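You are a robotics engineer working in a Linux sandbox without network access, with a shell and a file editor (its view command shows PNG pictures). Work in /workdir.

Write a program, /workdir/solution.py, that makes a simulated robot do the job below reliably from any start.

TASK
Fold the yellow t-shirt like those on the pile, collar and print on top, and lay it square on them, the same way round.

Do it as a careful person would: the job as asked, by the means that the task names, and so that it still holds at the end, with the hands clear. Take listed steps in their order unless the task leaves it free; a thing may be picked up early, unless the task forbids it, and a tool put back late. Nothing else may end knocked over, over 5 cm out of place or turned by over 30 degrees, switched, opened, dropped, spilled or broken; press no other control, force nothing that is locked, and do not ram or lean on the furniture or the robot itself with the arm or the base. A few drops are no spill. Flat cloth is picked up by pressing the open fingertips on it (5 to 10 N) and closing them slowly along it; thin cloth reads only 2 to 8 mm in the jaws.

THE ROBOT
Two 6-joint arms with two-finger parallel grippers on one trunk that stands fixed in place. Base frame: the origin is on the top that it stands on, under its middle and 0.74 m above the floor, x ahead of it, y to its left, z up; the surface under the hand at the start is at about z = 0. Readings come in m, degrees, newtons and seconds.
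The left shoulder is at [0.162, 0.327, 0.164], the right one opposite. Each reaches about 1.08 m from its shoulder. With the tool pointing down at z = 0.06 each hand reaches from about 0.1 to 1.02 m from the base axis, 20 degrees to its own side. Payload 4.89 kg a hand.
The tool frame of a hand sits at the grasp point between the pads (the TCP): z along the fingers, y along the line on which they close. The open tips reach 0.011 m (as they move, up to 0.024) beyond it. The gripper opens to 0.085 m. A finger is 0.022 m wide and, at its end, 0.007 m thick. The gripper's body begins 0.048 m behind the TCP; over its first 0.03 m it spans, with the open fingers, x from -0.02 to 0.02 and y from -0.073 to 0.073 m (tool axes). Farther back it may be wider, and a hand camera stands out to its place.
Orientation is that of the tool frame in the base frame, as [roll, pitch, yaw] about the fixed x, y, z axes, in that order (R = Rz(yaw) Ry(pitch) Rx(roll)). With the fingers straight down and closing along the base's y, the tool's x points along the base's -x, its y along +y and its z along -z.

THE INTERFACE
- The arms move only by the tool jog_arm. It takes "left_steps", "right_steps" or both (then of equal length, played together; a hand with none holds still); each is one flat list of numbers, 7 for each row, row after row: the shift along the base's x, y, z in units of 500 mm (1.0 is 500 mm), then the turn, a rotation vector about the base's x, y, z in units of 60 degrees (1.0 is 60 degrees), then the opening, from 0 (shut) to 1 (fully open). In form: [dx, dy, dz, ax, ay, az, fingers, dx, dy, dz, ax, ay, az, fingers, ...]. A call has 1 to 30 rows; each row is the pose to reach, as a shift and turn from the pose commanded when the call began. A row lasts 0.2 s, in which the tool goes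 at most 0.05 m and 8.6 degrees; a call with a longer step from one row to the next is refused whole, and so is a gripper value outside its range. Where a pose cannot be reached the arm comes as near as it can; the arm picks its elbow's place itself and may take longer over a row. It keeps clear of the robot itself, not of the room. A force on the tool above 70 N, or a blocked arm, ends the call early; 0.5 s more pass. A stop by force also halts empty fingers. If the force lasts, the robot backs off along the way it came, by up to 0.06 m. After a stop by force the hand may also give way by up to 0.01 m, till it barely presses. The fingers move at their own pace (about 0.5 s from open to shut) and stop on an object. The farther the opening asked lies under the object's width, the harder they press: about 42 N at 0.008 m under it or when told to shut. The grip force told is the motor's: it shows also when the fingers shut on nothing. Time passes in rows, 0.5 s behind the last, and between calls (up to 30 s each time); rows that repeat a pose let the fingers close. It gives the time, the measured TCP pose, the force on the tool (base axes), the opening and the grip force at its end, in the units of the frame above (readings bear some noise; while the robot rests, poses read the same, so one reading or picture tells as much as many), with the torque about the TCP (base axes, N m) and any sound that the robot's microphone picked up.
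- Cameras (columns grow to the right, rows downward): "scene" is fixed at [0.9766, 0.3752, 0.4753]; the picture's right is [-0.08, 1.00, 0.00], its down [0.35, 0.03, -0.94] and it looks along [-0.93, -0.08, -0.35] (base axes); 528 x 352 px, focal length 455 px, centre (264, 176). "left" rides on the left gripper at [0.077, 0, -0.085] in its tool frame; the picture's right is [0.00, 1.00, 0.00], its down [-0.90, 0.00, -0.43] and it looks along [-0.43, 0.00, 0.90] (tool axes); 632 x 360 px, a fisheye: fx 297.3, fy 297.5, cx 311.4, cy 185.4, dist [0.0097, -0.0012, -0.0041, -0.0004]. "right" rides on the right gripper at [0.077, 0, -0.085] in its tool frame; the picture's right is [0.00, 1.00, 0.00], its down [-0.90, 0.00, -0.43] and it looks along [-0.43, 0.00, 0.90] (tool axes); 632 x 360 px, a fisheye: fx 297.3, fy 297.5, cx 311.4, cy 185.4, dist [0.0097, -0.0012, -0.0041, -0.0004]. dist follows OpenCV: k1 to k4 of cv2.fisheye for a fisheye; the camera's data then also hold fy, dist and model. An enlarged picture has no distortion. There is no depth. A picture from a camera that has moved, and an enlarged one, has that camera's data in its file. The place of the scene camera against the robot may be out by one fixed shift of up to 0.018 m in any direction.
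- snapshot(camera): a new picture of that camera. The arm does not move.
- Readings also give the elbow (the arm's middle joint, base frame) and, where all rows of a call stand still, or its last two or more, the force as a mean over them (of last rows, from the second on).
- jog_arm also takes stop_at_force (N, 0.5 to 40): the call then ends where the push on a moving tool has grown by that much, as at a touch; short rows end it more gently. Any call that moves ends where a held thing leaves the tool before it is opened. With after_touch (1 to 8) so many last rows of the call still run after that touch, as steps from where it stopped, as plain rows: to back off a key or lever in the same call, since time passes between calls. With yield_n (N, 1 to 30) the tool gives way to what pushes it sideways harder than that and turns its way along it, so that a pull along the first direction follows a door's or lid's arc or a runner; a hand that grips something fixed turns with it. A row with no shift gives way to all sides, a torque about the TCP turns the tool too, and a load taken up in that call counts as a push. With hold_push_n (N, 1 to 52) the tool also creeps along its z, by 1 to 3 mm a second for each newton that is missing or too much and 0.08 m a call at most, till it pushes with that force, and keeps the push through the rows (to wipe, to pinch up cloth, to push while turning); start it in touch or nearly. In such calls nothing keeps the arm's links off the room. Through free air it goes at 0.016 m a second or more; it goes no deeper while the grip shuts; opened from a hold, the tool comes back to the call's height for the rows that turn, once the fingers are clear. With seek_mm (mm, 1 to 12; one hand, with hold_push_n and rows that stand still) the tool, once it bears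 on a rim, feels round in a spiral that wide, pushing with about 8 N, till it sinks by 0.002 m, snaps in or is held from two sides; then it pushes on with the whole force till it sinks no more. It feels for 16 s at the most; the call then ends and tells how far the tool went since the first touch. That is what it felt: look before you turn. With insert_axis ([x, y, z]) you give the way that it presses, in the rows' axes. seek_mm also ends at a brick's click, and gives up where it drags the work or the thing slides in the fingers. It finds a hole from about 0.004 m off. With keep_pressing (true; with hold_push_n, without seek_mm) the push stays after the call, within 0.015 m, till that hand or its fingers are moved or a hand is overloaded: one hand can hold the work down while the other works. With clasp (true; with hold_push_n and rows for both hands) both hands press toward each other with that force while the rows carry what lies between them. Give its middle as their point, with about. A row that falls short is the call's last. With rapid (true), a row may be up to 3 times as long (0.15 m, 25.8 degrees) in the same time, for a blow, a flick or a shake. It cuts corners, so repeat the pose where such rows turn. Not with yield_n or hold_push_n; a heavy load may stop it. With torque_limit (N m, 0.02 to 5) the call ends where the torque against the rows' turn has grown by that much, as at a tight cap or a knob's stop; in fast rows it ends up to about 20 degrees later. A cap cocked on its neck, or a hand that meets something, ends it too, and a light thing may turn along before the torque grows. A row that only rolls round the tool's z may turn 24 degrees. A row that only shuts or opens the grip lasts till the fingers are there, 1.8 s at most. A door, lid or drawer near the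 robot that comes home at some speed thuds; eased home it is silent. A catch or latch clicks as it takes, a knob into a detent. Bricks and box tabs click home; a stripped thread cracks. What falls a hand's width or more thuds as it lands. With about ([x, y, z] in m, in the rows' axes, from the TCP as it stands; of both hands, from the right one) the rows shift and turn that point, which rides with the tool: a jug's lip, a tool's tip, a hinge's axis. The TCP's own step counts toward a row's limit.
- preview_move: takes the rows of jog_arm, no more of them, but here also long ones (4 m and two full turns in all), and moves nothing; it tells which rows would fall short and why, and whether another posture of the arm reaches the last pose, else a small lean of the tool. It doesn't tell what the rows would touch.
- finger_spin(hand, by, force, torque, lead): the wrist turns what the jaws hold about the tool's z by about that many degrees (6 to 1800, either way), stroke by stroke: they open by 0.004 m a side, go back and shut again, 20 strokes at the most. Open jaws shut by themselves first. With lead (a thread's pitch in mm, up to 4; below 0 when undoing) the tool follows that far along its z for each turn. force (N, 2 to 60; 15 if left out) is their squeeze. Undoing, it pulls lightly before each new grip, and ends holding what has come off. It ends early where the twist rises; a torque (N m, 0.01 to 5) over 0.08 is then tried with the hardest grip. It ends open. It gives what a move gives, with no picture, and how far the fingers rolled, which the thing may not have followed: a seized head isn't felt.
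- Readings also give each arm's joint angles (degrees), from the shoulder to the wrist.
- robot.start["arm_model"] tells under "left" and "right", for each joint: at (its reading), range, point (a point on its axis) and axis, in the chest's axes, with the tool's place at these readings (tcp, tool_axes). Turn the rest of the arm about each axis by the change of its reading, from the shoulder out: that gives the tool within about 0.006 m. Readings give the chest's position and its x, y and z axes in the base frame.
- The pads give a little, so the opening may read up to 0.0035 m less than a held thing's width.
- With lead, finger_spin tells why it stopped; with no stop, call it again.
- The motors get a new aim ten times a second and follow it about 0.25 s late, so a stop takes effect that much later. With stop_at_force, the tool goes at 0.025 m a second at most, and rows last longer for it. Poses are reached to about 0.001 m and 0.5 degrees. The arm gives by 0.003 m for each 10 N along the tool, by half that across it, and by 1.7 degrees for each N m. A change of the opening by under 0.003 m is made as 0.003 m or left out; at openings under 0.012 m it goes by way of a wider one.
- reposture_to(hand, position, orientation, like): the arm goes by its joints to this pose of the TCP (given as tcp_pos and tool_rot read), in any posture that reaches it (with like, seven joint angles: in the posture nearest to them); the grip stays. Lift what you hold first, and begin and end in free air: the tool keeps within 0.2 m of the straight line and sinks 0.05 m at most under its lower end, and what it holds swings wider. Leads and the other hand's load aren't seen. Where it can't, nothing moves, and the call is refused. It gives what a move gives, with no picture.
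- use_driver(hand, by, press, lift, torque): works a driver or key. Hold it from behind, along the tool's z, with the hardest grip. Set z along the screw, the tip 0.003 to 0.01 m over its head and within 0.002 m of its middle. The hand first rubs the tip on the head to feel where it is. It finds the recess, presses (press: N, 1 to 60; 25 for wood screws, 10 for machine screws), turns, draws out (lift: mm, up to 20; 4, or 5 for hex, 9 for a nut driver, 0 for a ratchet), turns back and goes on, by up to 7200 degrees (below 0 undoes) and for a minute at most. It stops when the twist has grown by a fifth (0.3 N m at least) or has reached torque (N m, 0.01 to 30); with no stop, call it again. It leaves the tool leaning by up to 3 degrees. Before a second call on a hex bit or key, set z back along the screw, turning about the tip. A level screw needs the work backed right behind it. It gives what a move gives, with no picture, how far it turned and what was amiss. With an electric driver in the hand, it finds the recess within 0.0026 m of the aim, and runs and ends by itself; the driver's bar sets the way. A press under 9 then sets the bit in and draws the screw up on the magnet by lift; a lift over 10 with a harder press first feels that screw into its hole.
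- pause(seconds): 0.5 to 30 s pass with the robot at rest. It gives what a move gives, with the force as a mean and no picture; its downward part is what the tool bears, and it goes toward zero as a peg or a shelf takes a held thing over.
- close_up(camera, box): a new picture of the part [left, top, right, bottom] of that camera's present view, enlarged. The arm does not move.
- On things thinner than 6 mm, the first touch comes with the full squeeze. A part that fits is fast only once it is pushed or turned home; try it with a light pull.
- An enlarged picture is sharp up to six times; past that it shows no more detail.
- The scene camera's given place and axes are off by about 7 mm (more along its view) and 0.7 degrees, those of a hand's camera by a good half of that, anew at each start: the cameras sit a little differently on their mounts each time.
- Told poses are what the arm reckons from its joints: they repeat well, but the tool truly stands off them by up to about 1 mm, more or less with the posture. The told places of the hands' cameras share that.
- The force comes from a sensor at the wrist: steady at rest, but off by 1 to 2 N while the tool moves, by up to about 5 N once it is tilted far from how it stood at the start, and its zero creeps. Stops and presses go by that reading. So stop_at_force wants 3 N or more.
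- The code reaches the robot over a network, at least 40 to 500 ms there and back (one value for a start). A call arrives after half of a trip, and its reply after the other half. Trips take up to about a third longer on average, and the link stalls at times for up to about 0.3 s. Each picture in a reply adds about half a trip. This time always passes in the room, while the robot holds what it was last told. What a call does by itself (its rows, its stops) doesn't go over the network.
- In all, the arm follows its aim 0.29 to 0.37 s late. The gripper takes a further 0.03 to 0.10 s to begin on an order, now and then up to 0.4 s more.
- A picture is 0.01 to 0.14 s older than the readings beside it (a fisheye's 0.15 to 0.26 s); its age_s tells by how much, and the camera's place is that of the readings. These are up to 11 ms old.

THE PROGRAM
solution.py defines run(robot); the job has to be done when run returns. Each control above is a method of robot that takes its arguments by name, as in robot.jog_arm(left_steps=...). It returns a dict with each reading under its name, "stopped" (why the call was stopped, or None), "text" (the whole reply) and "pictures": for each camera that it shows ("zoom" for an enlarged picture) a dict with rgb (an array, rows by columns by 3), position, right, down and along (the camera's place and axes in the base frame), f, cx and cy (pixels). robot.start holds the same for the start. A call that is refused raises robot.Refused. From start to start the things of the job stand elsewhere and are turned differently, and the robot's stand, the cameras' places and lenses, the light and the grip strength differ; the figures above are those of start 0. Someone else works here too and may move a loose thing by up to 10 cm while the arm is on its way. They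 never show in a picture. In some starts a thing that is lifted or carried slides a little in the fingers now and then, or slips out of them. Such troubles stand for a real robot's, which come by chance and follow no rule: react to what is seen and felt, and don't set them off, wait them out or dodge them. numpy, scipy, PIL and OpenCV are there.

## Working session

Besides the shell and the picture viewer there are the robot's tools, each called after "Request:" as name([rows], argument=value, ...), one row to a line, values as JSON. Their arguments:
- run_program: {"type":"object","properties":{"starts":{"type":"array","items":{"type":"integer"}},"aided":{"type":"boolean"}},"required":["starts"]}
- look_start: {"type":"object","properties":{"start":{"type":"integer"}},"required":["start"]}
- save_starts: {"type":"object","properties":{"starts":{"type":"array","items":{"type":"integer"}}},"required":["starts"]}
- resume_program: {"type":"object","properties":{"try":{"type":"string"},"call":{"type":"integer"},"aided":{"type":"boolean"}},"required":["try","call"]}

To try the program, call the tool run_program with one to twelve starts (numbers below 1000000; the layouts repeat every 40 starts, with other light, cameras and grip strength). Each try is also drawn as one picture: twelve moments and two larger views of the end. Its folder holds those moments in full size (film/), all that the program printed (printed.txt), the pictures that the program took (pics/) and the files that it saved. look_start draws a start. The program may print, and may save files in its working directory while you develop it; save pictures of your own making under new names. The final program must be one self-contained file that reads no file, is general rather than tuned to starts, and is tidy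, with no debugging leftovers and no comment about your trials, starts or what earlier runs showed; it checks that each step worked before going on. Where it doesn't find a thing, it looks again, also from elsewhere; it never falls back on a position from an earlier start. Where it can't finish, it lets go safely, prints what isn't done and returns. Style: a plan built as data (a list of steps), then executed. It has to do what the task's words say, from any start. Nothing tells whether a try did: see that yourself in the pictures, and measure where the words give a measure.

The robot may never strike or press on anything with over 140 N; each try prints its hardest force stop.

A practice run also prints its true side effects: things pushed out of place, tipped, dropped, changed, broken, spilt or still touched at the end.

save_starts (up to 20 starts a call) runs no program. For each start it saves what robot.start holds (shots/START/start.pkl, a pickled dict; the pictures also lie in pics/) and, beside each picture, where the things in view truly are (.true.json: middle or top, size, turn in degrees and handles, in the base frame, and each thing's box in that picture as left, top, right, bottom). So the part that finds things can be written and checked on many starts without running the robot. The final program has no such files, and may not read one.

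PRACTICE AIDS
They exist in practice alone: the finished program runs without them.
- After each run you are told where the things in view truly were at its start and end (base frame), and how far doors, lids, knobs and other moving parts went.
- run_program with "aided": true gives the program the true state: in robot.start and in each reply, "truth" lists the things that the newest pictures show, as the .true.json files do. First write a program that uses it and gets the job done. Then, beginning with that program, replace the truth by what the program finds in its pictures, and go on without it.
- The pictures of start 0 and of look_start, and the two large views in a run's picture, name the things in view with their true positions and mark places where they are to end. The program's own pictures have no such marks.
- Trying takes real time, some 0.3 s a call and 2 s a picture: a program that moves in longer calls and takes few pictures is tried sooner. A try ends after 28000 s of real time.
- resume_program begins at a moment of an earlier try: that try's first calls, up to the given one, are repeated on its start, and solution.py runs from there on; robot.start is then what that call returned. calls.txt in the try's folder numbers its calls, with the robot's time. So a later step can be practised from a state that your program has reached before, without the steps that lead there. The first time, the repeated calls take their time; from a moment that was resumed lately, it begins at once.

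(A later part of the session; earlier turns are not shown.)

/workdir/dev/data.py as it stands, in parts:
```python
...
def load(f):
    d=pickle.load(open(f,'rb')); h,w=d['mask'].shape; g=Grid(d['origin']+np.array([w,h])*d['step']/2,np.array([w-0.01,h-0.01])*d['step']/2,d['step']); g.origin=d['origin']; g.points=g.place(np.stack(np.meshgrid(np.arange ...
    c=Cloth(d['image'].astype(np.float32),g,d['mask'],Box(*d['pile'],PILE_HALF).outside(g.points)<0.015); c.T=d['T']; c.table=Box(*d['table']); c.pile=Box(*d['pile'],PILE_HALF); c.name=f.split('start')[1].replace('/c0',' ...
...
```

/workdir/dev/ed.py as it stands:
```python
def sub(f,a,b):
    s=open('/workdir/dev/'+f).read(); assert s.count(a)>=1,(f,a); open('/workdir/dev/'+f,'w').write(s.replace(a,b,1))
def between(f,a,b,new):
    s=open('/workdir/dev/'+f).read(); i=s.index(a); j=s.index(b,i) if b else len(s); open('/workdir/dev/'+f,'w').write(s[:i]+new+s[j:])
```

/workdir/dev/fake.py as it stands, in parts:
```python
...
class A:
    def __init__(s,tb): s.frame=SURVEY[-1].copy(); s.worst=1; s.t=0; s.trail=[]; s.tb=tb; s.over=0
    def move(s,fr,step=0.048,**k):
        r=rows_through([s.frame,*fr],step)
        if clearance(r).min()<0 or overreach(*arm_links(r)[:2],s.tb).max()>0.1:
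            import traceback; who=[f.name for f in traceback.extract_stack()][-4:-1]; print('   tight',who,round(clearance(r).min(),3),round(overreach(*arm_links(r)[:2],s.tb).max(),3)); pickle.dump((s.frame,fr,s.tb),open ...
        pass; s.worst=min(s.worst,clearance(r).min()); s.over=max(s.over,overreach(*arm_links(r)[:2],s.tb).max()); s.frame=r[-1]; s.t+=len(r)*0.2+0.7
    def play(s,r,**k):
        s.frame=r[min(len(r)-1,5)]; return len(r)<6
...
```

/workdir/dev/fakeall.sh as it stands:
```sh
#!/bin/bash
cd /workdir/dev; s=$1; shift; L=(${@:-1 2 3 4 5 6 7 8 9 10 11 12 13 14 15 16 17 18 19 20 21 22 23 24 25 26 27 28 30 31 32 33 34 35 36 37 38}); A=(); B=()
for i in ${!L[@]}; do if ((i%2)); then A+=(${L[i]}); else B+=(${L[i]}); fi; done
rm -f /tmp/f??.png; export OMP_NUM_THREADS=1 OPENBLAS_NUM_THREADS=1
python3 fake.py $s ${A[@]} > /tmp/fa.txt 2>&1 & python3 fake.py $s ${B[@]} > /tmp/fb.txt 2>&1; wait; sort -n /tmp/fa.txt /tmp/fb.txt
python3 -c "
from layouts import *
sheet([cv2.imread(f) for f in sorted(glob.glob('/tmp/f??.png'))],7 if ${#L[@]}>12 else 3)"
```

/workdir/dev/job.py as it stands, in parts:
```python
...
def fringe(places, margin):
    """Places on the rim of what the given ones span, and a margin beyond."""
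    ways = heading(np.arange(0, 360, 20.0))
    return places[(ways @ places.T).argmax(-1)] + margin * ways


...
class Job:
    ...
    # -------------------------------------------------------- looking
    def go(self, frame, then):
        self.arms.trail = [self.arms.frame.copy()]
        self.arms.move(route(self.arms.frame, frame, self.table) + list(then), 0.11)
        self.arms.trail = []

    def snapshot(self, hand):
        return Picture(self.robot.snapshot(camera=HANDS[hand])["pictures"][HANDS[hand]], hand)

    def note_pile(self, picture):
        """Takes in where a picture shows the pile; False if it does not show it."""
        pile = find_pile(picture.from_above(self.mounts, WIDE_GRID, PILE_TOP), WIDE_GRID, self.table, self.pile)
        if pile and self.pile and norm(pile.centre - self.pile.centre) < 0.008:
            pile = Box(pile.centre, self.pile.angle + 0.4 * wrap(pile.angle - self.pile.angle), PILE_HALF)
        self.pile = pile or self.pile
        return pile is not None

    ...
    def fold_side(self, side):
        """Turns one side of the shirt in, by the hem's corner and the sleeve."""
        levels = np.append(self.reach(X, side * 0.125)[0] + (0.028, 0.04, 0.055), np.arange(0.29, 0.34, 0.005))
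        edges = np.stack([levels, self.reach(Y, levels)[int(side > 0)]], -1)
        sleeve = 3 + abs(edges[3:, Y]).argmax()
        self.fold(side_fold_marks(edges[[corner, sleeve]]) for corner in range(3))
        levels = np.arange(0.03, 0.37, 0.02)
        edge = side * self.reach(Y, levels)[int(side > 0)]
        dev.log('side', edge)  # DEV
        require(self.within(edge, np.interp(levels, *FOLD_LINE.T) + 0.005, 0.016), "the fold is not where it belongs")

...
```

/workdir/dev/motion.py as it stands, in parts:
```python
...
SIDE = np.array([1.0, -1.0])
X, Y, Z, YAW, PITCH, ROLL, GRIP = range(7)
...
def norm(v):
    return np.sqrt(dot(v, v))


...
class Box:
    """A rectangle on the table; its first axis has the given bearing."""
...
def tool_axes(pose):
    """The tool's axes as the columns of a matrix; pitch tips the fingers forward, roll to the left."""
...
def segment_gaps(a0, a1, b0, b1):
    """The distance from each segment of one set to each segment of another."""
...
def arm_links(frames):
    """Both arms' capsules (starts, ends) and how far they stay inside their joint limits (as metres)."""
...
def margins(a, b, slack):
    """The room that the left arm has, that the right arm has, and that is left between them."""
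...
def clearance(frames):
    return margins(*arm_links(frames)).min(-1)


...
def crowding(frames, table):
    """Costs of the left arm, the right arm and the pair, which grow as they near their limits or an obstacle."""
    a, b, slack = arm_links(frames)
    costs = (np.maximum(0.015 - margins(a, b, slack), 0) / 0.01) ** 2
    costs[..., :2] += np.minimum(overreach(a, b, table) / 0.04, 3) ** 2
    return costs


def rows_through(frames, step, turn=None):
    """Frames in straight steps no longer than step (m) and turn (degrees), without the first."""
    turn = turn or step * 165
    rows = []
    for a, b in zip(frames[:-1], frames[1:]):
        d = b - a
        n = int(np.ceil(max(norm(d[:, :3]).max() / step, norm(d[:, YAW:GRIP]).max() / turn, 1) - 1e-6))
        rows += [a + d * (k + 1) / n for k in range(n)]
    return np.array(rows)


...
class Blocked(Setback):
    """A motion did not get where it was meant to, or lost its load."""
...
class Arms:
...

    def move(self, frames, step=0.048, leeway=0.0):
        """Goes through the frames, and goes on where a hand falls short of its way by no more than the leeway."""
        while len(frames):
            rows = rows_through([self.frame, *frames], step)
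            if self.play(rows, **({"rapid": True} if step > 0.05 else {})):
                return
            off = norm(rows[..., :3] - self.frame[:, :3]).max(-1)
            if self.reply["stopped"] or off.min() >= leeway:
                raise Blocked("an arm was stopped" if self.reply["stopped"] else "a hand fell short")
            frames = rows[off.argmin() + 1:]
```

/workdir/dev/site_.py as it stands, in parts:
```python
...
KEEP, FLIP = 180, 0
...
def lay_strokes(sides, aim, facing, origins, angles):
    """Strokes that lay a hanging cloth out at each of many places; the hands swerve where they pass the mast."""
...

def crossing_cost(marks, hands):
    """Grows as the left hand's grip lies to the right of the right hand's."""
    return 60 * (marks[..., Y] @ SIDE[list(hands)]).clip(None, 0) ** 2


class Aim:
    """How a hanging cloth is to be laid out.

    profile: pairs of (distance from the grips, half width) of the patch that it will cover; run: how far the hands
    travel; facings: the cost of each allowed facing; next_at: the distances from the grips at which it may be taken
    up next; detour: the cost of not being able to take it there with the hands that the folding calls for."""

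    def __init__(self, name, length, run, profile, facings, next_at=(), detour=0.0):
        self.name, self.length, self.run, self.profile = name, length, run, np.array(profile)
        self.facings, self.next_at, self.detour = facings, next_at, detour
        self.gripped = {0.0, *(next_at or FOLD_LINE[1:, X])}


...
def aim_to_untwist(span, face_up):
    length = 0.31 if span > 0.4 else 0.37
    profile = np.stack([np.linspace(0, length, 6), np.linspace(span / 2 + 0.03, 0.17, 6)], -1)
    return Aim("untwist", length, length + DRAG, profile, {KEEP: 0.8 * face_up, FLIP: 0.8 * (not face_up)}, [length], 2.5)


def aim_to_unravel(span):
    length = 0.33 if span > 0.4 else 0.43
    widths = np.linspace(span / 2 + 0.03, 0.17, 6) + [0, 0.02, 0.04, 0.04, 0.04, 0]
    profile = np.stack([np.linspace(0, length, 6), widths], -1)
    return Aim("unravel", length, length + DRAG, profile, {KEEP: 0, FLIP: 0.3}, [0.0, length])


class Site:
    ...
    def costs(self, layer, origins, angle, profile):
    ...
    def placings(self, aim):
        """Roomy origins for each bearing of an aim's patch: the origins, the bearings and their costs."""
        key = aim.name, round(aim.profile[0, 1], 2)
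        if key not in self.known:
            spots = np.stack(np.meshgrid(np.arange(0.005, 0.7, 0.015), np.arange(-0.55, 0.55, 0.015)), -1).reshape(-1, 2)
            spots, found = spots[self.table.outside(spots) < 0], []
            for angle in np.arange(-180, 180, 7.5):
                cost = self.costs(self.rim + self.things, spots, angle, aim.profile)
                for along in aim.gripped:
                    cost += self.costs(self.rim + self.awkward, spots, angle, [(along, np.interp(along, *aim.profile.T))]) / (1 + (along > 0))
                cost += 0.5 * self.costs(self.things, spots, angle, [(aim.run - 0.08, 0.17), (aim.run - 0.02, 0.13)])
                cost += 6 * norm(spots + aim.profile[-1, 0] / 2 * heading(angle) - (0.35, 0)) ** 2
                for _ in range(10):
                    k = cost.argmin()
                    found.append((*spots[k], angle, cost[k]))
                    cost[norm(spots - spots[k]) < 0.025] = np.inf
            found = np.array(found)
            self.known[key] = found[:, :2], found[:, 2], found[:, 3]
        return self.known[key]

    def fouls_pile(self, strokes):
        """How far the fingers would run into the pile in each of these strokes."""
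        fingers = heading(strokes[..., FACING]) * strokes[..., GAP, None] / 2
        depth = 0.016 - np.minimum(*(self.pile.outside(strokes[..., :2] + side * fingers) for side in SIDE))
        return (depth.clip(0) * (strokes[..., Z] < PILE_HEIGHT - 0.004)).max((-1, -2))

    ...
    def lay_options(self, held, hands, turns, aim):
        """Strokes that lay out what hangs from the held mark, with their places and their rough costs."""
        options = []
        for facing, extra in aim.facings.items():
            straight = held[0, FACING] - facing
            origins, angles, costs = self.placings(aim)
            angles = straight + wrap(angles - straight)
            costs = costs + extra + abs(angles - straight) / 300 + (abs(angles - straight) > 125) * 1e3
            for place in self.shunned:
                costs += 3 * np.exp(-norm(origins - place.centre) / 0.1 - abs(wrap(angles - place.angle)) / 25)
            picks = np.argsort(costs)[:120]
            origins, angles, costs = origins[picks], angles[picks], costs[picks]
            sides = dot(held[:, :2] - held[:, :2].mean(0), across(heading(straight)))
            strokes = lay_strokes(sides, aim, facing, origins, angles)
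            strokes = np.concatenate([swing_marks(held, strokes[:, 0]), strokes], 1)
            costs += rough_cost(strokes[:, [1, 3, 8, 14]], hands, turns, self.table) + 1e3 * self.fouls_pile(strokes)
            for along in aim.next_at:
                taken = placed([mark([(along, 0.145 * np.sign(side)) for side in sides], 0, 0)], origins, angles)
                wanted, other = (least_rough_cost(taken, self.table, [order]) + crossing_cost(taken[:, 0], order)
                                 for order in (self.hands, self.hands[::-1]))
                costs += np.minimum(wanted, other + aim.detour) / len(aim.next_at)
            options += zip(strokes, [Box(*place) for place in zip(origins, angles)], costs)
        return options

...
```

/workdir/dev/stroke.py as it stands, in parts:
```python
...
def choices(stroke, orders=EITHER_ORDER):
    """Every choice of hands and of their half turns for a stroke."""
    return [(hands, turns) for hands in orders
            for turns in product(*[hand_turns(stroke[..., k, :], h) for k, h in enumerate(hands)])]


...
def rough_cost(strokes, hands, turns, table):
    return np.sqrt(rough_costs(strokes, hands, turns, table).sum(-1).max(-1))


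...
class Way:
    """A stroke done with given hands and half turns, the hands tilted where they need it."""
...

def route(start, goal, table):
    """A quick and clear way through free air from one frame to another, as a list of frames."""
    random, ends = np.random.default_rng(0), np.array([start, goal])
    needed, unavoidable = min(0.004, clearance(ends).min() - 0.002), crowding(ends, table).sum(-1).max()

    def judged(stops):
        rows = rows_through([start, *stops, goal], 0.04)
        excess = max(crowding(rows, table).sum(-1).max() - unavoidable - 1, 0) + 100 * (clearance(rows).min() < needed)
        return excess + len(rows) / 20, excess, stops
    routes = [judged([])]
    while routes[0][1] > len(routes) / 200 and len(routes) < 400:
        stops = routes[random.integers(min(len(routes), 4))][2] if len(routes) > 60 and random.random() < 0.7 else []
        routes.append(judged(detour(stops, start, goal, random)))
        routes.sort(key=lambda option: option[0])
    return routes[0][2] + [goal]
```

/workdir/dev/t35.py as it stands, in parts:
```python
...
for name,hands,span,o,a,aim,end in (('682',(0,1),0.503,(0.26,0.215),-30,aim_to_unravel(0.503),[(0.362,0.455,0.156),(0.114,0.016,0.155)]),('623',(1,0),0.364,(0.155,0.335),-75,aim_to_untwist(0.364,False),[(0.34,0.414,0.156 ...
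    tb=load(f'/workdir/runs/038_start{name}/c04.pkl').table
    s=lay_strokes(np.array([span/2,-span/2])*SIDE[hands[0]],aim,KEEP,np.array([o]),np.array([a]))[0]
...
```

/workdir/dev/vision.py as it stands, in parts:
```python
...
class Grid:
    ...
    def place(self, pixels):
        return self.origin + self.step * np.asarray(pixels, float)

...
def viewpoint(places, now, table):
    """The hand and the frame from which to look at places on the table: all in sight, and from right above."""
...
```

```bash
cd /workdir; for s in 682 642 623; do echo == $s; grep -v "^  \[" runs/038_start$s/log.txt | cut -c1-200 | head -42; done
```

```text
== 682
survey [ 0.078 -0.006] 45.0 [0.426 0.147] 141.534
LOOK 1 t 11.6 area 0.035 pile [0.426 0.147] 141.534 ([[0.203, -0.044, 0.001], [0.237, -0.102, 0.001]], 0.24, 0.073)
site [0.155 0.23 ] -75.0 8.294
hems [(np.float64(0.44), np.float64(0.2), np.float64(0.27)), (np.float64(0.19), np.float64(0.07), np.float64(0.193))] False
lay unravel (1, 0) span 0.297 [0.155 0.035] 22.5 flip False cost 14.183 pick 0.0 way 0.195
LOOK 2 t 70.7 area 0.07 pile [0.426 0.147] 141.534 ([[0.324, 0.328, 0.005], [0.506, 0.209, 0.055]], 0.74, 0.066)
hems [(np.float64(0.72), np.float64(0.61), np.float64(0.297)), (np.float64(0.64), np.float64(0.6), np.float64(0.246))] False
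lay open (1, 0) span 0.288 [0.155 0.23 ] -75.0 flip False cost 8.864 pick 1.524 way 1.309
LOOK 3 t 106.9 area 0.11 pile [0.416 0.167] 144.445 ([[0.306, 0.267, 0.006], [0.392, 0.064, 0.008]], 0.77, 0.056)
site [ 0.11  -0.265] 67.5 14.051
hems [(np.float64(0.74), np.float64(0.5), np.float64(0.234)), (np.float64(0.61), np.float64(0.49), np.float64(0.338))] False
lay unravel (1, 0) span 0.473 [0.5   0.035] 135.0 flip False cost 8.835 pick 0.04 way 0.731
SHORT ['left hand out of reach, approached as far as the arm can: row 1 (row 1: the arm would meet the other arm; short by 0.03 m and 2.0 degrees)']
BLOCKED a hand fell short
LOOK 4 t 167.3 area 0.033 pile [0.418 0.167] 143.639 ([[0.318, 0.26, 0.014], [0.294, 0.037, 0.002]], 0.27, 0.053)
hems [(np.float64(0.31), np.float64(0.25), np.float64(0.267)), (np.float64(0.31), np.float64(0.13), np.float64(0.285))] False
lay unravel (0, 1) span 0.503 [0.26  0.215] -30.0 flip False cost 9.599 pick 0.053 way 1.106
SHORT ['right hand out of reach, approached as far as the arm can: row 1 (row 1: the arm would meet the other arm; short by 0.02 m and 4.0 degrees)']
Could not spread the shirt out on its face: a hand fell short.
SHORT ['right hand out of reach, approached as far as the arm can: row 1 (row 1: the arm would meet the other arm; short by 0.023 m and 4.0 degrees)']
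Could not spread the shirt out on its face: a hand fell short.
SHORT ['right hand out of reach, approached as far as the arm can: row 1 (row 1: the arm would meet the other arm; short by 0.023 m and 4.0 degrees)']
Could not spread the shirt out on its face: a hand fell short.
SHORT ['right hand out of reach, approached as far as the arm can: row 1 (row 1: the arm would meet the other arm; short by 0.021 m and 4.0 degrees)']
Could not spread the shirt out on its face: a hand fell short.
SHORT ['right hand out of reach, approached as far as the arm can: row 1 (row 1: the arm would meet the other arm; short by 0.02 m and 4.0 degrees)']
Could not spread the shirt out on its face: a hand fell short.
SHORT ['right hand out of reach, approached as far as the arm can: row 1 (row 1: the arm would meet the other arm; short by 0.021 m and 4.0 degrees)']
Could not spread the shirt out on its face: a hand fell short.
SHORT ['right hand out of reach, approached as far as the arm can: row 1 (row 1: the arm would meet the other arm; short by 0.021 m and 4.0 degrees)']
Could not spread the shirt out on its face: a hand fell short.
Not done: spread the shirt out on its face; fold its left side in; fold its right side in; fold its hem up to its collar; lay it on the pile; check that it lies square.
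== 642
survey [0.099 0.014] 45.0 [0.428 0.147] 142.276
LOOK 1 t 13.8 area 0.035 pile [0.428 0.147] 142.276 ([[0.203, -0.044, 0.001], [0.237, -0.102, 0.001]], 0.24, 0.073)
site [0.155 0.23 ] -75.0 8.266
hems [(np.float64(0.44), np.float64(0.2), np.float64(0.268)), (np.float64(0.19), np.float64(0.07), np.float64(0.192))] False
lay unravel (1, 0) span 0.296 [0.155 0.035] 22.5 flip False cost 14.053 pick 0.0 way 0.231
LOOK 2 t 77.1 area 0.072 pile [0.428 0.147] 142.276 ([[0.345, 0.334, 0.018], [0.48, 0.216, 0.051]], 0.75, 0.072)
hems [(np.float64(0.67), np.float64(0.64), np.float64(0.231)), (np.float64(0.71), np.float64(0.62), np.float64(0.31))] False
lay open (1, 0) span 0.228 [ 0.26  -0.145] 105.0 flip False cost 7.439 pick 0.0 way 0.96
LOOK 3 t 109.0 area 0.091 pile [0.428 0.147] 141.97 ([[0.135, 0.198, 0.012], [0.287, 0.091, 0.002]], 0.62, 0.039)
hems [(np.float64(0.56), np.float64(0.49), np.float64(0.266)), (np.float64(0.64), np.float64(0.49), np.float64(0.236))] False
lay unravel (1, 0) span 0.453 [ 0.485 -0.04 ] 135.0 flip False cost 9.094 pick 0.524 way 0.81
LOOK 4 t 139.6 area 0.063 pile [0.428 0.147] 141.97 ([[0.625, 0.111, 0.002], [0.375, 0.069, 0.023]], 0.62, 0.059)
hems [(np.float64(0.53), np.float64(0.51), np.float64(0.293)), (np.float64(0.6), np.float64(0.44), np.float64(0.21))] False
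lay unravel (0, 1) span 0.499 [0.305 0.215] -45.0 flip False cost 8.812 pick 0.0 way 0.722
LOOK 5 t 174.6 area 0.034 pile [0.428 0.147] 141.97 ([[0.454, 0.322, 0.002], [0.52, 0.096, 0.049]], 0.52, 0.064)
hems [(np.float64(0.46), np.float64(0.34), np.float64(0.259)), (np.float64(0.58), np.float64(0.16), np.float64(0.213))] False
lay unravel (1, 0) span 0.15 [ 0.35  -0.145] 120.0 flip False cost 7.805 pick 0.0 way 0.376
LOOK 6 t 204.9 area 0.038 pile [0.427 0.147] 141.258 ([[0.259, 0.055, 0.002], [0.236, 0.083, 0.006]], 0.26, 0.064)
hems [(np.float64(0.56), np.float64(0.4), np.float64(0.288)), (np.float64(0.54), np.float64(0.37), np.float64(0.25))] False
lay unravel (1, 0) span 0.281 [0.23  0.335] -37.5 flip False cost 13.505 pick 0.101 way 2.977
LOOK 7 t 244.4 area 0.068 pile [0.427 0.147] 141.258 ([[0.503, 0.323, 0.002], [0.321, 0.434, 0.002]], 0.77, 0.058)
hems [(np.float64(0.73), np.float64(0.69), np.float64(0.249)), (np.float64(0.69), np.float64(0.64), np.float64(0.28))] False
lay open (1, 0) span 0.251 [0.155 0.23 ] -75.0 flip False cost 8.943 pick 0.088 way 1.545
LOOK 8 t 283.2 area 0.126 pile [0.428 0.147] 141.306 ([[0.264, 0.227, 0.002], [0.039, 0.193, 0.005]], 0.86, 0.052)
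hems [(np.float64(0.92), np.float64(0.95), np.float64(0.263)), (np.float64(0.73), np.float64(0.43), np.float64(0.32))] True
lay untwist (1, 0) span 0.313 [ 0.305 -0.145] 112.5 flip False cost 7.849 pick 0.015 way 1.187
LOOK 9 t 314.0 area 0.125 pile [0.428 0.147] 141.52 ([[0.301, 0.253, 0.005], [0.034, 0.15, 0.005]], 0.89, 0.051)
hems [(np.float64(0.9), np.float64(0.91), np.float64(0.302)), (np.float64(0.72), np.float64(0.35), np.float64(0.265))] True
lay turn (0, 1) span 0.288 [0.245 0.05 ] -105.0 flip True cost 3.906 pick 1.107 way 1.24
LOOK 10 t 358.6 area 0.081 pile [0.428 0.147] 141.52 ([[0.114, 0.094, 0.012], [0.393, 0.014, 0.013]], 0.55, 0.051)
hems [(np.float64(0.54), np.float64(1.1), np.float64(0.306)), (np.float64(0.37), np.float64(0.89), np.float64(0.319))] False
lay fold (1, 0) span 0.288 [0.155 0.23 ] -75.0 flip False cost 12.304 pick 0.187 way 1.309
LOOK 11 t 390.9 area 0.13 pile [0.438 0.154] 138.446 ([[0.006, 0.194, 0.002], [0.301, 0.268, 0.019]], 0.9, 0.048)
hems [(np.float64(0.93), np.float64(0.84), np.float64(0.317)), (np.float64(0.76), np.float64(0.64), np.float64(0.27))] False
== 623
survey [0.1   0.013] 45.0 [0.482 0.166] 157.766
LOOK 1 t 16.9 area 0.034 pile [0.482 0.166] 157.766 ([[0.219, -0.026, 0.001], [0.25, -0.085, 0.001]], 0.24, 0.073)
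site [0.17 0.2 ] -75.0 6.341
hems [(np.float64(0.42), np.float64(0.22), np.float64(0.205)), (np.float64(0.37), np.float64(0.15), np.float64(0.267))] False
lay unravel (1, 0) span 0.293 [0.14 0.35] -67.5 flip False cost 12.307 pick 0.136 way 1.769
LOOK 2 t 89.8 area 0.098 pile [0.48  0.164] 158.079 ([[0.345, 0.116, 0.025], [0.301, -0.007, 0.018]], 0.75, 0.057)
hems [(np.float64(0.66), np.float64(0.54), np.float64(0.293)), (np.float64(0.69), np.float64(0.48), np.float64(0.282))] False
lay unravel (1, 0) span 0.48 [0.125 0.02 ] -45.0 flip True cost 8.464 pick 0.224 way 0.983
LOOK 3 t 123.9 area 0.092 pile [0.48  0.163] 158.208 ([[0.236, -0.118, 0.017], [-0.035, -0.153, 0.023]], 0.64, 0.034)
hems [(np.float64(0.62), np.float64(0.28), np.float64(0.306)), (np.float64(0.44), np.float64(0.18), np.float64(0.284))] True
lay unravel (1, 0) span 0.471 [0.125 0.02 ] -45.0 flip True cost 8.516 pick 0.128 way 0.958
LOOK 4 t 157.8 area 0.1 pile [0.48  0.163] 158.655 ([[0.44, -0.039, 0.002], [0.239, -0.283, 0.009]], 0.69, 0.032)
hems [(np.float64(0.66), np.float64(0.83), np.float64(0.312)), (np.float64(0.69), np.float64(0.55), np.float64(0.282))] False
lay open (1, 0) span 0.288 [ 0.425 -0.1  ] 127.5 flip False cost 7.017 pick 0.114 way 0.501
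LOOK 5 t 188.1 area 0.122 pile [0.48  0.164] 159.501 ([[0.552, 0.004, 0.005], [0.304, -0.197, 0.009]], 0.87, 0.052)
hems [(np.float64(0.92), np.float64(1.02), np.float64(0.319)), (np.float64(0.76), np.float64(0.61), np.float64(0.273))] False
lay untwist (1, 0) span 0.364 [0.155 0.335] -75.0 flip False cost 6.266 pick 1.724 way 1.757
SHORT ['right hand out of reach, approached as far as the arm can: row 1 (row 1: the arm would meet the other arm; short by 0.075 m and 4.0 degrees)']
Could not spread the shirt out on its face: a hand fell short.
SHORT ['right hand out of reach, approached as far as the arm can: row 1 (row 1: the arm would meet the other arm; short by 0.079 m and 5.0 degrees)']
Could not spread the shirt out on its face: a hand fell short.
SHORT ['right hand out of reach, approached as far as the arm can: row 1 (row 1: the arm would meet the other arm; short by 0.075 m and 4.0 degrees)']
Could not spread the shirt out on its face: a hand fell short.
SHORT ['right hand out of reach, approached as far as the arm can: row 1 (row 1: the arm would meet the other arm; short by 0.076 m and 4.0 degrees)']
Could not spread the shirt out on its face: a hand fell short.
SHORT ['right hand out of reach, approached as far as the arm can: row 1 (row 1: the arm would meet the other arm; short by 0.074 m and 4.0 degrees)']
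Could not spread the shirt out on its face: a hand fell short.
SHORT ['right hand out of reach, approached as far as the arm can: row 1 (row 1: the arm would meet the other arm; short by 0.076 m and 4.0 degrees)']
Could not spread the shirt out on its face: a hand fell short.
SHORT ['right hand out of reach, approached as far as the arm can: row 1 (row 1: the arm would meet the other arm; short by 0.079 m and 5.0 degrees)']
Could not spread the shirt out on its face: a hand fell short.
Not done: spread the shirt out on its face; fold its left side in; fold its right side in; fold its hem up to its collar; lay it on the pile; check that it lies square.
```

```bash
cd /workdir/dev; mkdir -p old/m038; cp motion.py stroke.py vision.py shirt.py site_.py job.py old/m038/
cat > x.py <<'EOF'
from ed import *
sub('motion.py','''        n = int(np.ceil(max(norm(d[:, :3]).max() / step, norm(d[:, YAW:GRIP]).max() / turn, 1) - 1e-6))
''','''        slant = np.sin(np.radians(np.maximum(abs(a[:, ROLL]), abs(b[:, ROLL]))))
        turned = np.sqrt(norm(d[:, YAW:GRIP]) ** 2 + 2 * slant * abs(d[:, YAW] * d[:, PITCH]))
        n = int(np.ceil(max(norm(d[:, :3]).max() / step, turned.max() / (165 * step), 1) - 1e-6))
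''')
sub('motion.py','''def rows_through(frames, step, turn=None):
    """Frames in straight steps no longer than step (m) and turn (degrees), without the first."""
    turn = turn or step * 165
''','''def rows_through(frames, step):
    """Frames in straight steps, without the first: none longer than step, or turning by over 165 degrees a metre of it."""
''')
between('motion.py','    def move(self',None,'''    def move(self, frames, step=0.048, leeway=0.0):
        """Goes through the frames, and goes on where a hand falls short of its way by no more than the leeway."""
        for _ in range(6):
            rows = rows_through([self.frame, *frames], step)
            if self.play(rows, **({"rapid": True} if step > 0.05 else {})):
                return
            if self.reply.get("stopped"):
                raise Blocked("an arm was stopped")
            off = norm(rows[..., :3] - self.frame[:, :3]).max(-1)
            frames = rows[off.argmin() + 1:]
            if off.min() >= leeway:
                break
            if len(frames) == 0:
                return
        raise Blocked("a hand fell short")
''')
sub('stroke.py','''def route(start, goal, table):
    """A quick and clear way through free air from one frame to another, as a list of frames."""
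    random, ends = np.random.default_rng(0), np.array([start, goal])
    needed, unavoidable = min(0.004, clearance(ends).min() - 0.002), crowding(ends, table).sum(-1).max()
''','''def roomier(frame, table, random):
    """A frame nearby, with one hand or both raised and shifted, on the way to which the arms gain room."""
    shifts = random.uniform((-0.12, -0.12, 0), (0.12, 0.12, 0.18), (60, 2, 3)) * (random.random((60, 2, 1)) < 0.7)
    rows = frame + np.pad(shifts, ((0, 0), (0, 0), (0, 4))) * np.reshape([0.15, 0.4, 0.7, 1], (-1, 1, 1, 1))
    merit = margins(*arm_links(rows))[..., 2].clip(None, 0.06) - crowding(rows, table).sum(-1) / 100
    return rows[-1, merit.sum(0).argmax()]


def route(start, goal, table, room, random):
    """A quick way through free air from one frame to another that leaves the arms this room, as a list of frames."""
    ends = np.array([start, goal])
    needed, unavoidable = min(room, clearance(ends).min() - 0.002), crowding(ends, table).sum(-1).max()
''')
between('job.py','    def go(self','    def snapshot','''    def go(self, frame, then):
        """Takes the hands through free air to a frame and on; where they fall short, it parts the arms and tries anew."""
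        for attempt in range(4):
            start = roomier(self.arms.frame, self.table, self.random) if attempt else self.arms.frame.copy()
            stops = route(start, frame, self.table, 0.004 + 0.008 * attempt, self.random)
            self.arms.trail = [self.arms.frame.copy()]
            try:
                self.arms.move([start] * bool(attempt) + stops + list(then), 0.11)
                break
            except Blocked:
                if attempt == 3 or self.arms.reply.get("stopped"):
                    raise
        self.arms.trail = []

''')
sub('job.py','+ 0.005, 0.016), "the fold','+ 0.005, 0.019), "the fold')
sub('site_.py','''            costs += rough_cost(strokes[:, [1, 3, 8, 14]], hands, turns, self.table) + 1e3 * self.fouls_pile(strokes)
''','''            costs += rough_cost(strokes[:, [1, 3, 8, 14]], hands, turns, self.table)
            costs += 1e3 * (self.fouls_pile(strokes) + fouls_mast(strokes))
''')
sub('site_.py','''def crossing_cost(''','''def fouls_mast(strokes):
    """Whether the cloth between the grips would be drawn against the mast or behind it, in each of these strokes."""
    gaps = segment_gaps(strokes[..., 0, :2], strokes[..., 1, :2], np.zeros((1, 2)), np.array([[-1.0, 0.0]]))
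    return gaps.min((-1, -2)) < 0.05


def crossing_cost(''')
sub('site_.py','''    up next; detour: the cost of not being able to take it there with the hands that the folding calls for."""

    def __init__(self, name, length, run, profile, facings, next_at=(), detour=0.0):
''','''    up next; detour: the cost of not being able to take it there with the hands that the folding calls for; squeeze:
    how much narrower the patch may be taken to be where room is short."""

    def __init__(self, name, length, run, profile, facings, next_at=(), detour=0.0, squeeze=0.0):
''')
sub('site_.py','self.facings, self.next_at, self.detour = facings, next_at, detour','self.facings, self.next_at, self.detour, self.squeeze = facings, next_at, detour, squeeze')
sub('site_.py','{KEEP: 0, FLIP: 0.3}, [0.0, length])','{KEEP: 0, FLIP: 0.3}, [0.0, length], squeeze=0.05)')
sub('site_.py','''                for along in aim.gripped:
''','''                if aim.squeeze:
                    cost = cost.clip(None, 2.5 + self.costs(self.rim + self.things, spots, angle, aim.profile - (0, aim.squeeze)))
                for along in aim.gripped:
''')
EOF
python3 x.py; grep -n "rows_through(" *.py | grep -v "^t[0-9]" | cut -c1-170; sed -i 's/s.frame=SURVEY\[-1\].copy();/s.frame=SURVEY[-1].copy(); s.reply={};/' fake.py
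cat > t36.py <<'EOF'
from data import *
def true_turns(r):
    A=tool_axes(r); R=A[1:]@np.swapaxes(A[:-1],-1,-2); return np.degrees(Rotation.from_matrix(R.reshape(-1,3,3)).magnitude())
rg=np.random.default_rng(1); w=0
for _ in range(3000):
    f=np.zeros((2,2,7)); f[...,3:6]=rg.uniform(-1,1,(2,2,3))*(100,48,80); w=max(w,true_turns(np.array([f[0],*rows_through(f,0.048)])).max())
print('worst turn',w)
for name,hands,span,o,a,aim,end in (('682',(0,1),0.503,(0.26,0.215),-30,aim_to_unravel(0.503),[(0.362,0.455,0.156),(0.114,0.016,0.155)]),('623',(1,0),0.364,(0.155,0.335),-75,aim_to_untwist(0.364,False),[(0.34,0.414,0.156),(-0.026,0.307,0.155)])):
    tb=load(f'/workdir/runs/038_start{name}/c04.pkl').table
    s=lay_strokes(np.array([span/2,-span/2])*SIDE[hands[0]],aim,KEEP,np.array([o]),np.array([a]))[0]
    for h,t in choices(s,[hands]):
        w=Way(s,h,t,tb); f=w.frames[-1]
        if w.clear:
            goal=viewpoint(fringe(Box(o,a).place(np.concatenate([aim.profile,aim.profile*(1,-1)])),0.03),f,tb)[1]
            print(name,t,'off',norm(f[:,:3]-end).round(3),'margins',margins(*arm_links(f)))
            for k in (1,2):
                g=roomier(f,tb,rg); r=rows_through([f,g,*route(g,goal,tb,0.004+0.008*k,rg)],0.04); print('  ',(g-f)[:,:3].ravel(),margins(*arm_links(r))[:,2][:8],margins(*arm_links(r)).min(0),len(r))
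EOF
python3 t36.py; time bash fakeall.sh 0 2 23 30 19 21 22 5 9
```

```text
fake.py:8:        r=rows_through([s.frame,*fr],step)
job.py:247:            self.arms.play(rows_through([self.arms.frame, *self.arms.trail[::-1]], 0.048))
job.py:258:        taut = not self.arms.play(rows_through([start, goal], 0.005), stop_at_force=3.5)
motion.py:160:def rows_through(frames, step):
motion.py:241:            rows = rows_through([self.frame, *frames], step)
stroke.py:111:            tilts, rows = tilts[picks][:, None], rows_through(frames[picks], 0.04)
stroke.py:118:        self.room = clearance(rows_through(self.frames, 0.04)).min()  # DEV
stroke.py:199:        rows = rows_through([start, *stops, goal], 0.04)
x.py:7:sub('motion.py','''def rows_through(frames, step, turn=None):
x.py:10:''','''def rows_through(frames, step):
x.py:16:            rows = rows_through([self.frame, *frames], step)
worst turn 7.913423444402395
682 (np.float64(-180.0), np.float64(-180.0)) off [0.008 0.01 ] margins [0.019 0.015 0.092]
   [ 0.111 -0.072  0.124  0.05  -0.032  0.121] [0.104 0.118 0.134 0.151 0.167 0.157 0.149 0.141] [0.03  0.018 0.104] 47
   [ 0.04  -0.118  0.144  0.057 -0.006  0.041] [0.1   0.112 0.122 0.133 0.146 0.142 0.138 0.134] [0.03  0.017 0.096] 47
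682 (np.float64(-180.0), np.float64(0.0)) off [0.008 0.002] margins [0.018 0.016 0.017]
   [-0.007 -0.107  0.089  0.032 -0.084  0.039] [0.053 0.092 0.133 0.174 0.17  0.167 0.165 0.163] [0.025 0.025 0.053] 23
   [ 0.     0.     0.     0.03  -0.11   0.151] [0.038 0.06  0.074 0.09  0.111 0.111 0.112 0.114] [0.018 0.024 0.038] 24
682 (np.float64(0.0), np.float64(-180.0)) off [0.004 0.009] margins [0.028 0.015 0.079]
   [0.    0.    0.    0.107 0.053 0.125] [0.068 0.062 0.063 0.071 0.077 0.076 0.069 0.062] [0.028 0.018 0.035] 47
   [ 0.     0.     0.     0.044 -0.047  0.034] [0.1   0.123 0.111 0.101 0.091 0.083 0.076 0.07 ] [0.028 0.023 0.051] 44
682 (np.float64(0.0), np.float64(0.0)) off [0.001 0.001] margins [0.049 0.02  0.015]
   [ 0.     0.     0.     0.093 -0.098  0.069] [0.042 0.07  0.098 0.123 0.11  0.1   0.092 0.087] [0.049 0.033 0.042] 19
   [ 0.053  0.033  0.024  0.065 -0.073  0.063] [0.051 0.087 0.123 0.103 0.085 0.07  0.058 0.051] [0.056 0.033 0.047] 18
623 (np.float64(0.0), np.float64(0.0)) off [0.001 0.001] margins [0.101 0.029 0.014]
   [0. 0. 0. 0. 0. 0.] [ 0.014 -0.002 -0.008 -0.006 -0.002  0.012  0.034  0.06 ] [ 0.049  0.    -0.008] 40
   [-0.007  0.083  0.015 -0.032 -0.009  0.137] [0.026 0.033 0.041 0.051 0.051 0.034 0.019 0.01 ] [0.058 0.011 0.01 ] 23
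623 (np.float64(180.0), np.float64(0.0)) off [0.018 0.003] margins [0.048 0.018 0.013]
   [-0.053  0.085  0.089  0.     0.     0.   ] [ 0.019  0.024  0.024  0.024  0.02   0.004 -0.002 -0.002] [ 0.036 -0.006 -0.004] 34
   [-0.041  0.097  0.139  0.     0.     0.   ] [0.017 0.023 0.024 0.024 0.024 0.024 0.024 0.024] [0.044 0.008 0.017] 34
   tight ['flatten', 'look', 'go'] -0.008 0.106
2 the shirt does not lie flat unr105 unr-38 ope-60 unt112 unr-38 unr-38 unr-45 ope-75 unt112 unr-38 unr-45 ope-75 unt112 unr-38 least 8.3 room -0.008 over 0.106 t 315 cpu 64/156 lay [9.9, 8.4, 7.6, 7.1, 9.6, 8.4, 9.7, 8.9, 6.9, 9.6, 9.9, 9.3, 7.3, 9.6] fold []
5 ok unr-180 ope-180 untF135 fol-15 least 0.6 room 0.012 over 0.044 t 138 cpu 10/30 lay [1.2, 1.1, 0.9, 1.0] fold [0.0, 0.3, 0.1, 0.1]
9 ok unr-180 ope8 unt-128 fol-172 least 1.2 room 0.006 over 0.029 t 138 cpu 12/33 lay [1.2, 1.8, 3.4, 2.0] fold [0.0, 0.1, 0.1, 0.8]
19 ok unr142 ope135 untF150 fol-15 least 2.3 room 0.010 over 0.043 t 139 cpu 24/46 lay [1.3, 1.2, 1.2, 3.3] fold [0.1, 0.3, 0.3, 1.0]
21 ok unr-112 unr135 ope-105 untF-128 fol-8 least 1.8 room 0.011 over 0.038 t 166 cpu 18/46 lay [1.9, 1.3, 1.8, 1.3, 5.1] fold [0.2, 0.0, 0.6, 0.3]
22 the hands cannot get to where they are needed unr-22 opeF52 unt-30 folF-22 fol-22 tur-90 fol-30 least 3.4 room 0.006 over 0.018 t 165 cpu 29/75 lay [6.0, 6.3, 2.2, 5.1, 5.9, 0.9, 8.3] fold [0.0]
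23 ok unrF105 unrF-120 unr-68 ope-82 unt-120 turF-112 fol-75 least 6.3 room 0.002 over 0.090 t 227 cpu 31/97 lay [8.9, 7.9, 10.3, 7.1, 4.9, 2.2, 11.8] fold [0.0, 0.1, 1.6, 1.3]
30 ok unrF112 unrF-38 unr-38 opeF120 tur158 fol-75 least 6.8 room 0.009 over 0.069 t 193 cpu 60/117 lay [9.4, 7.5, 6.5, 9.1, 1.4, 11.4] fold [0.1, 0.1, 1.8, 1.2]
real	5m49.611s
user	9m30.840s
sys	0m22.872s
```

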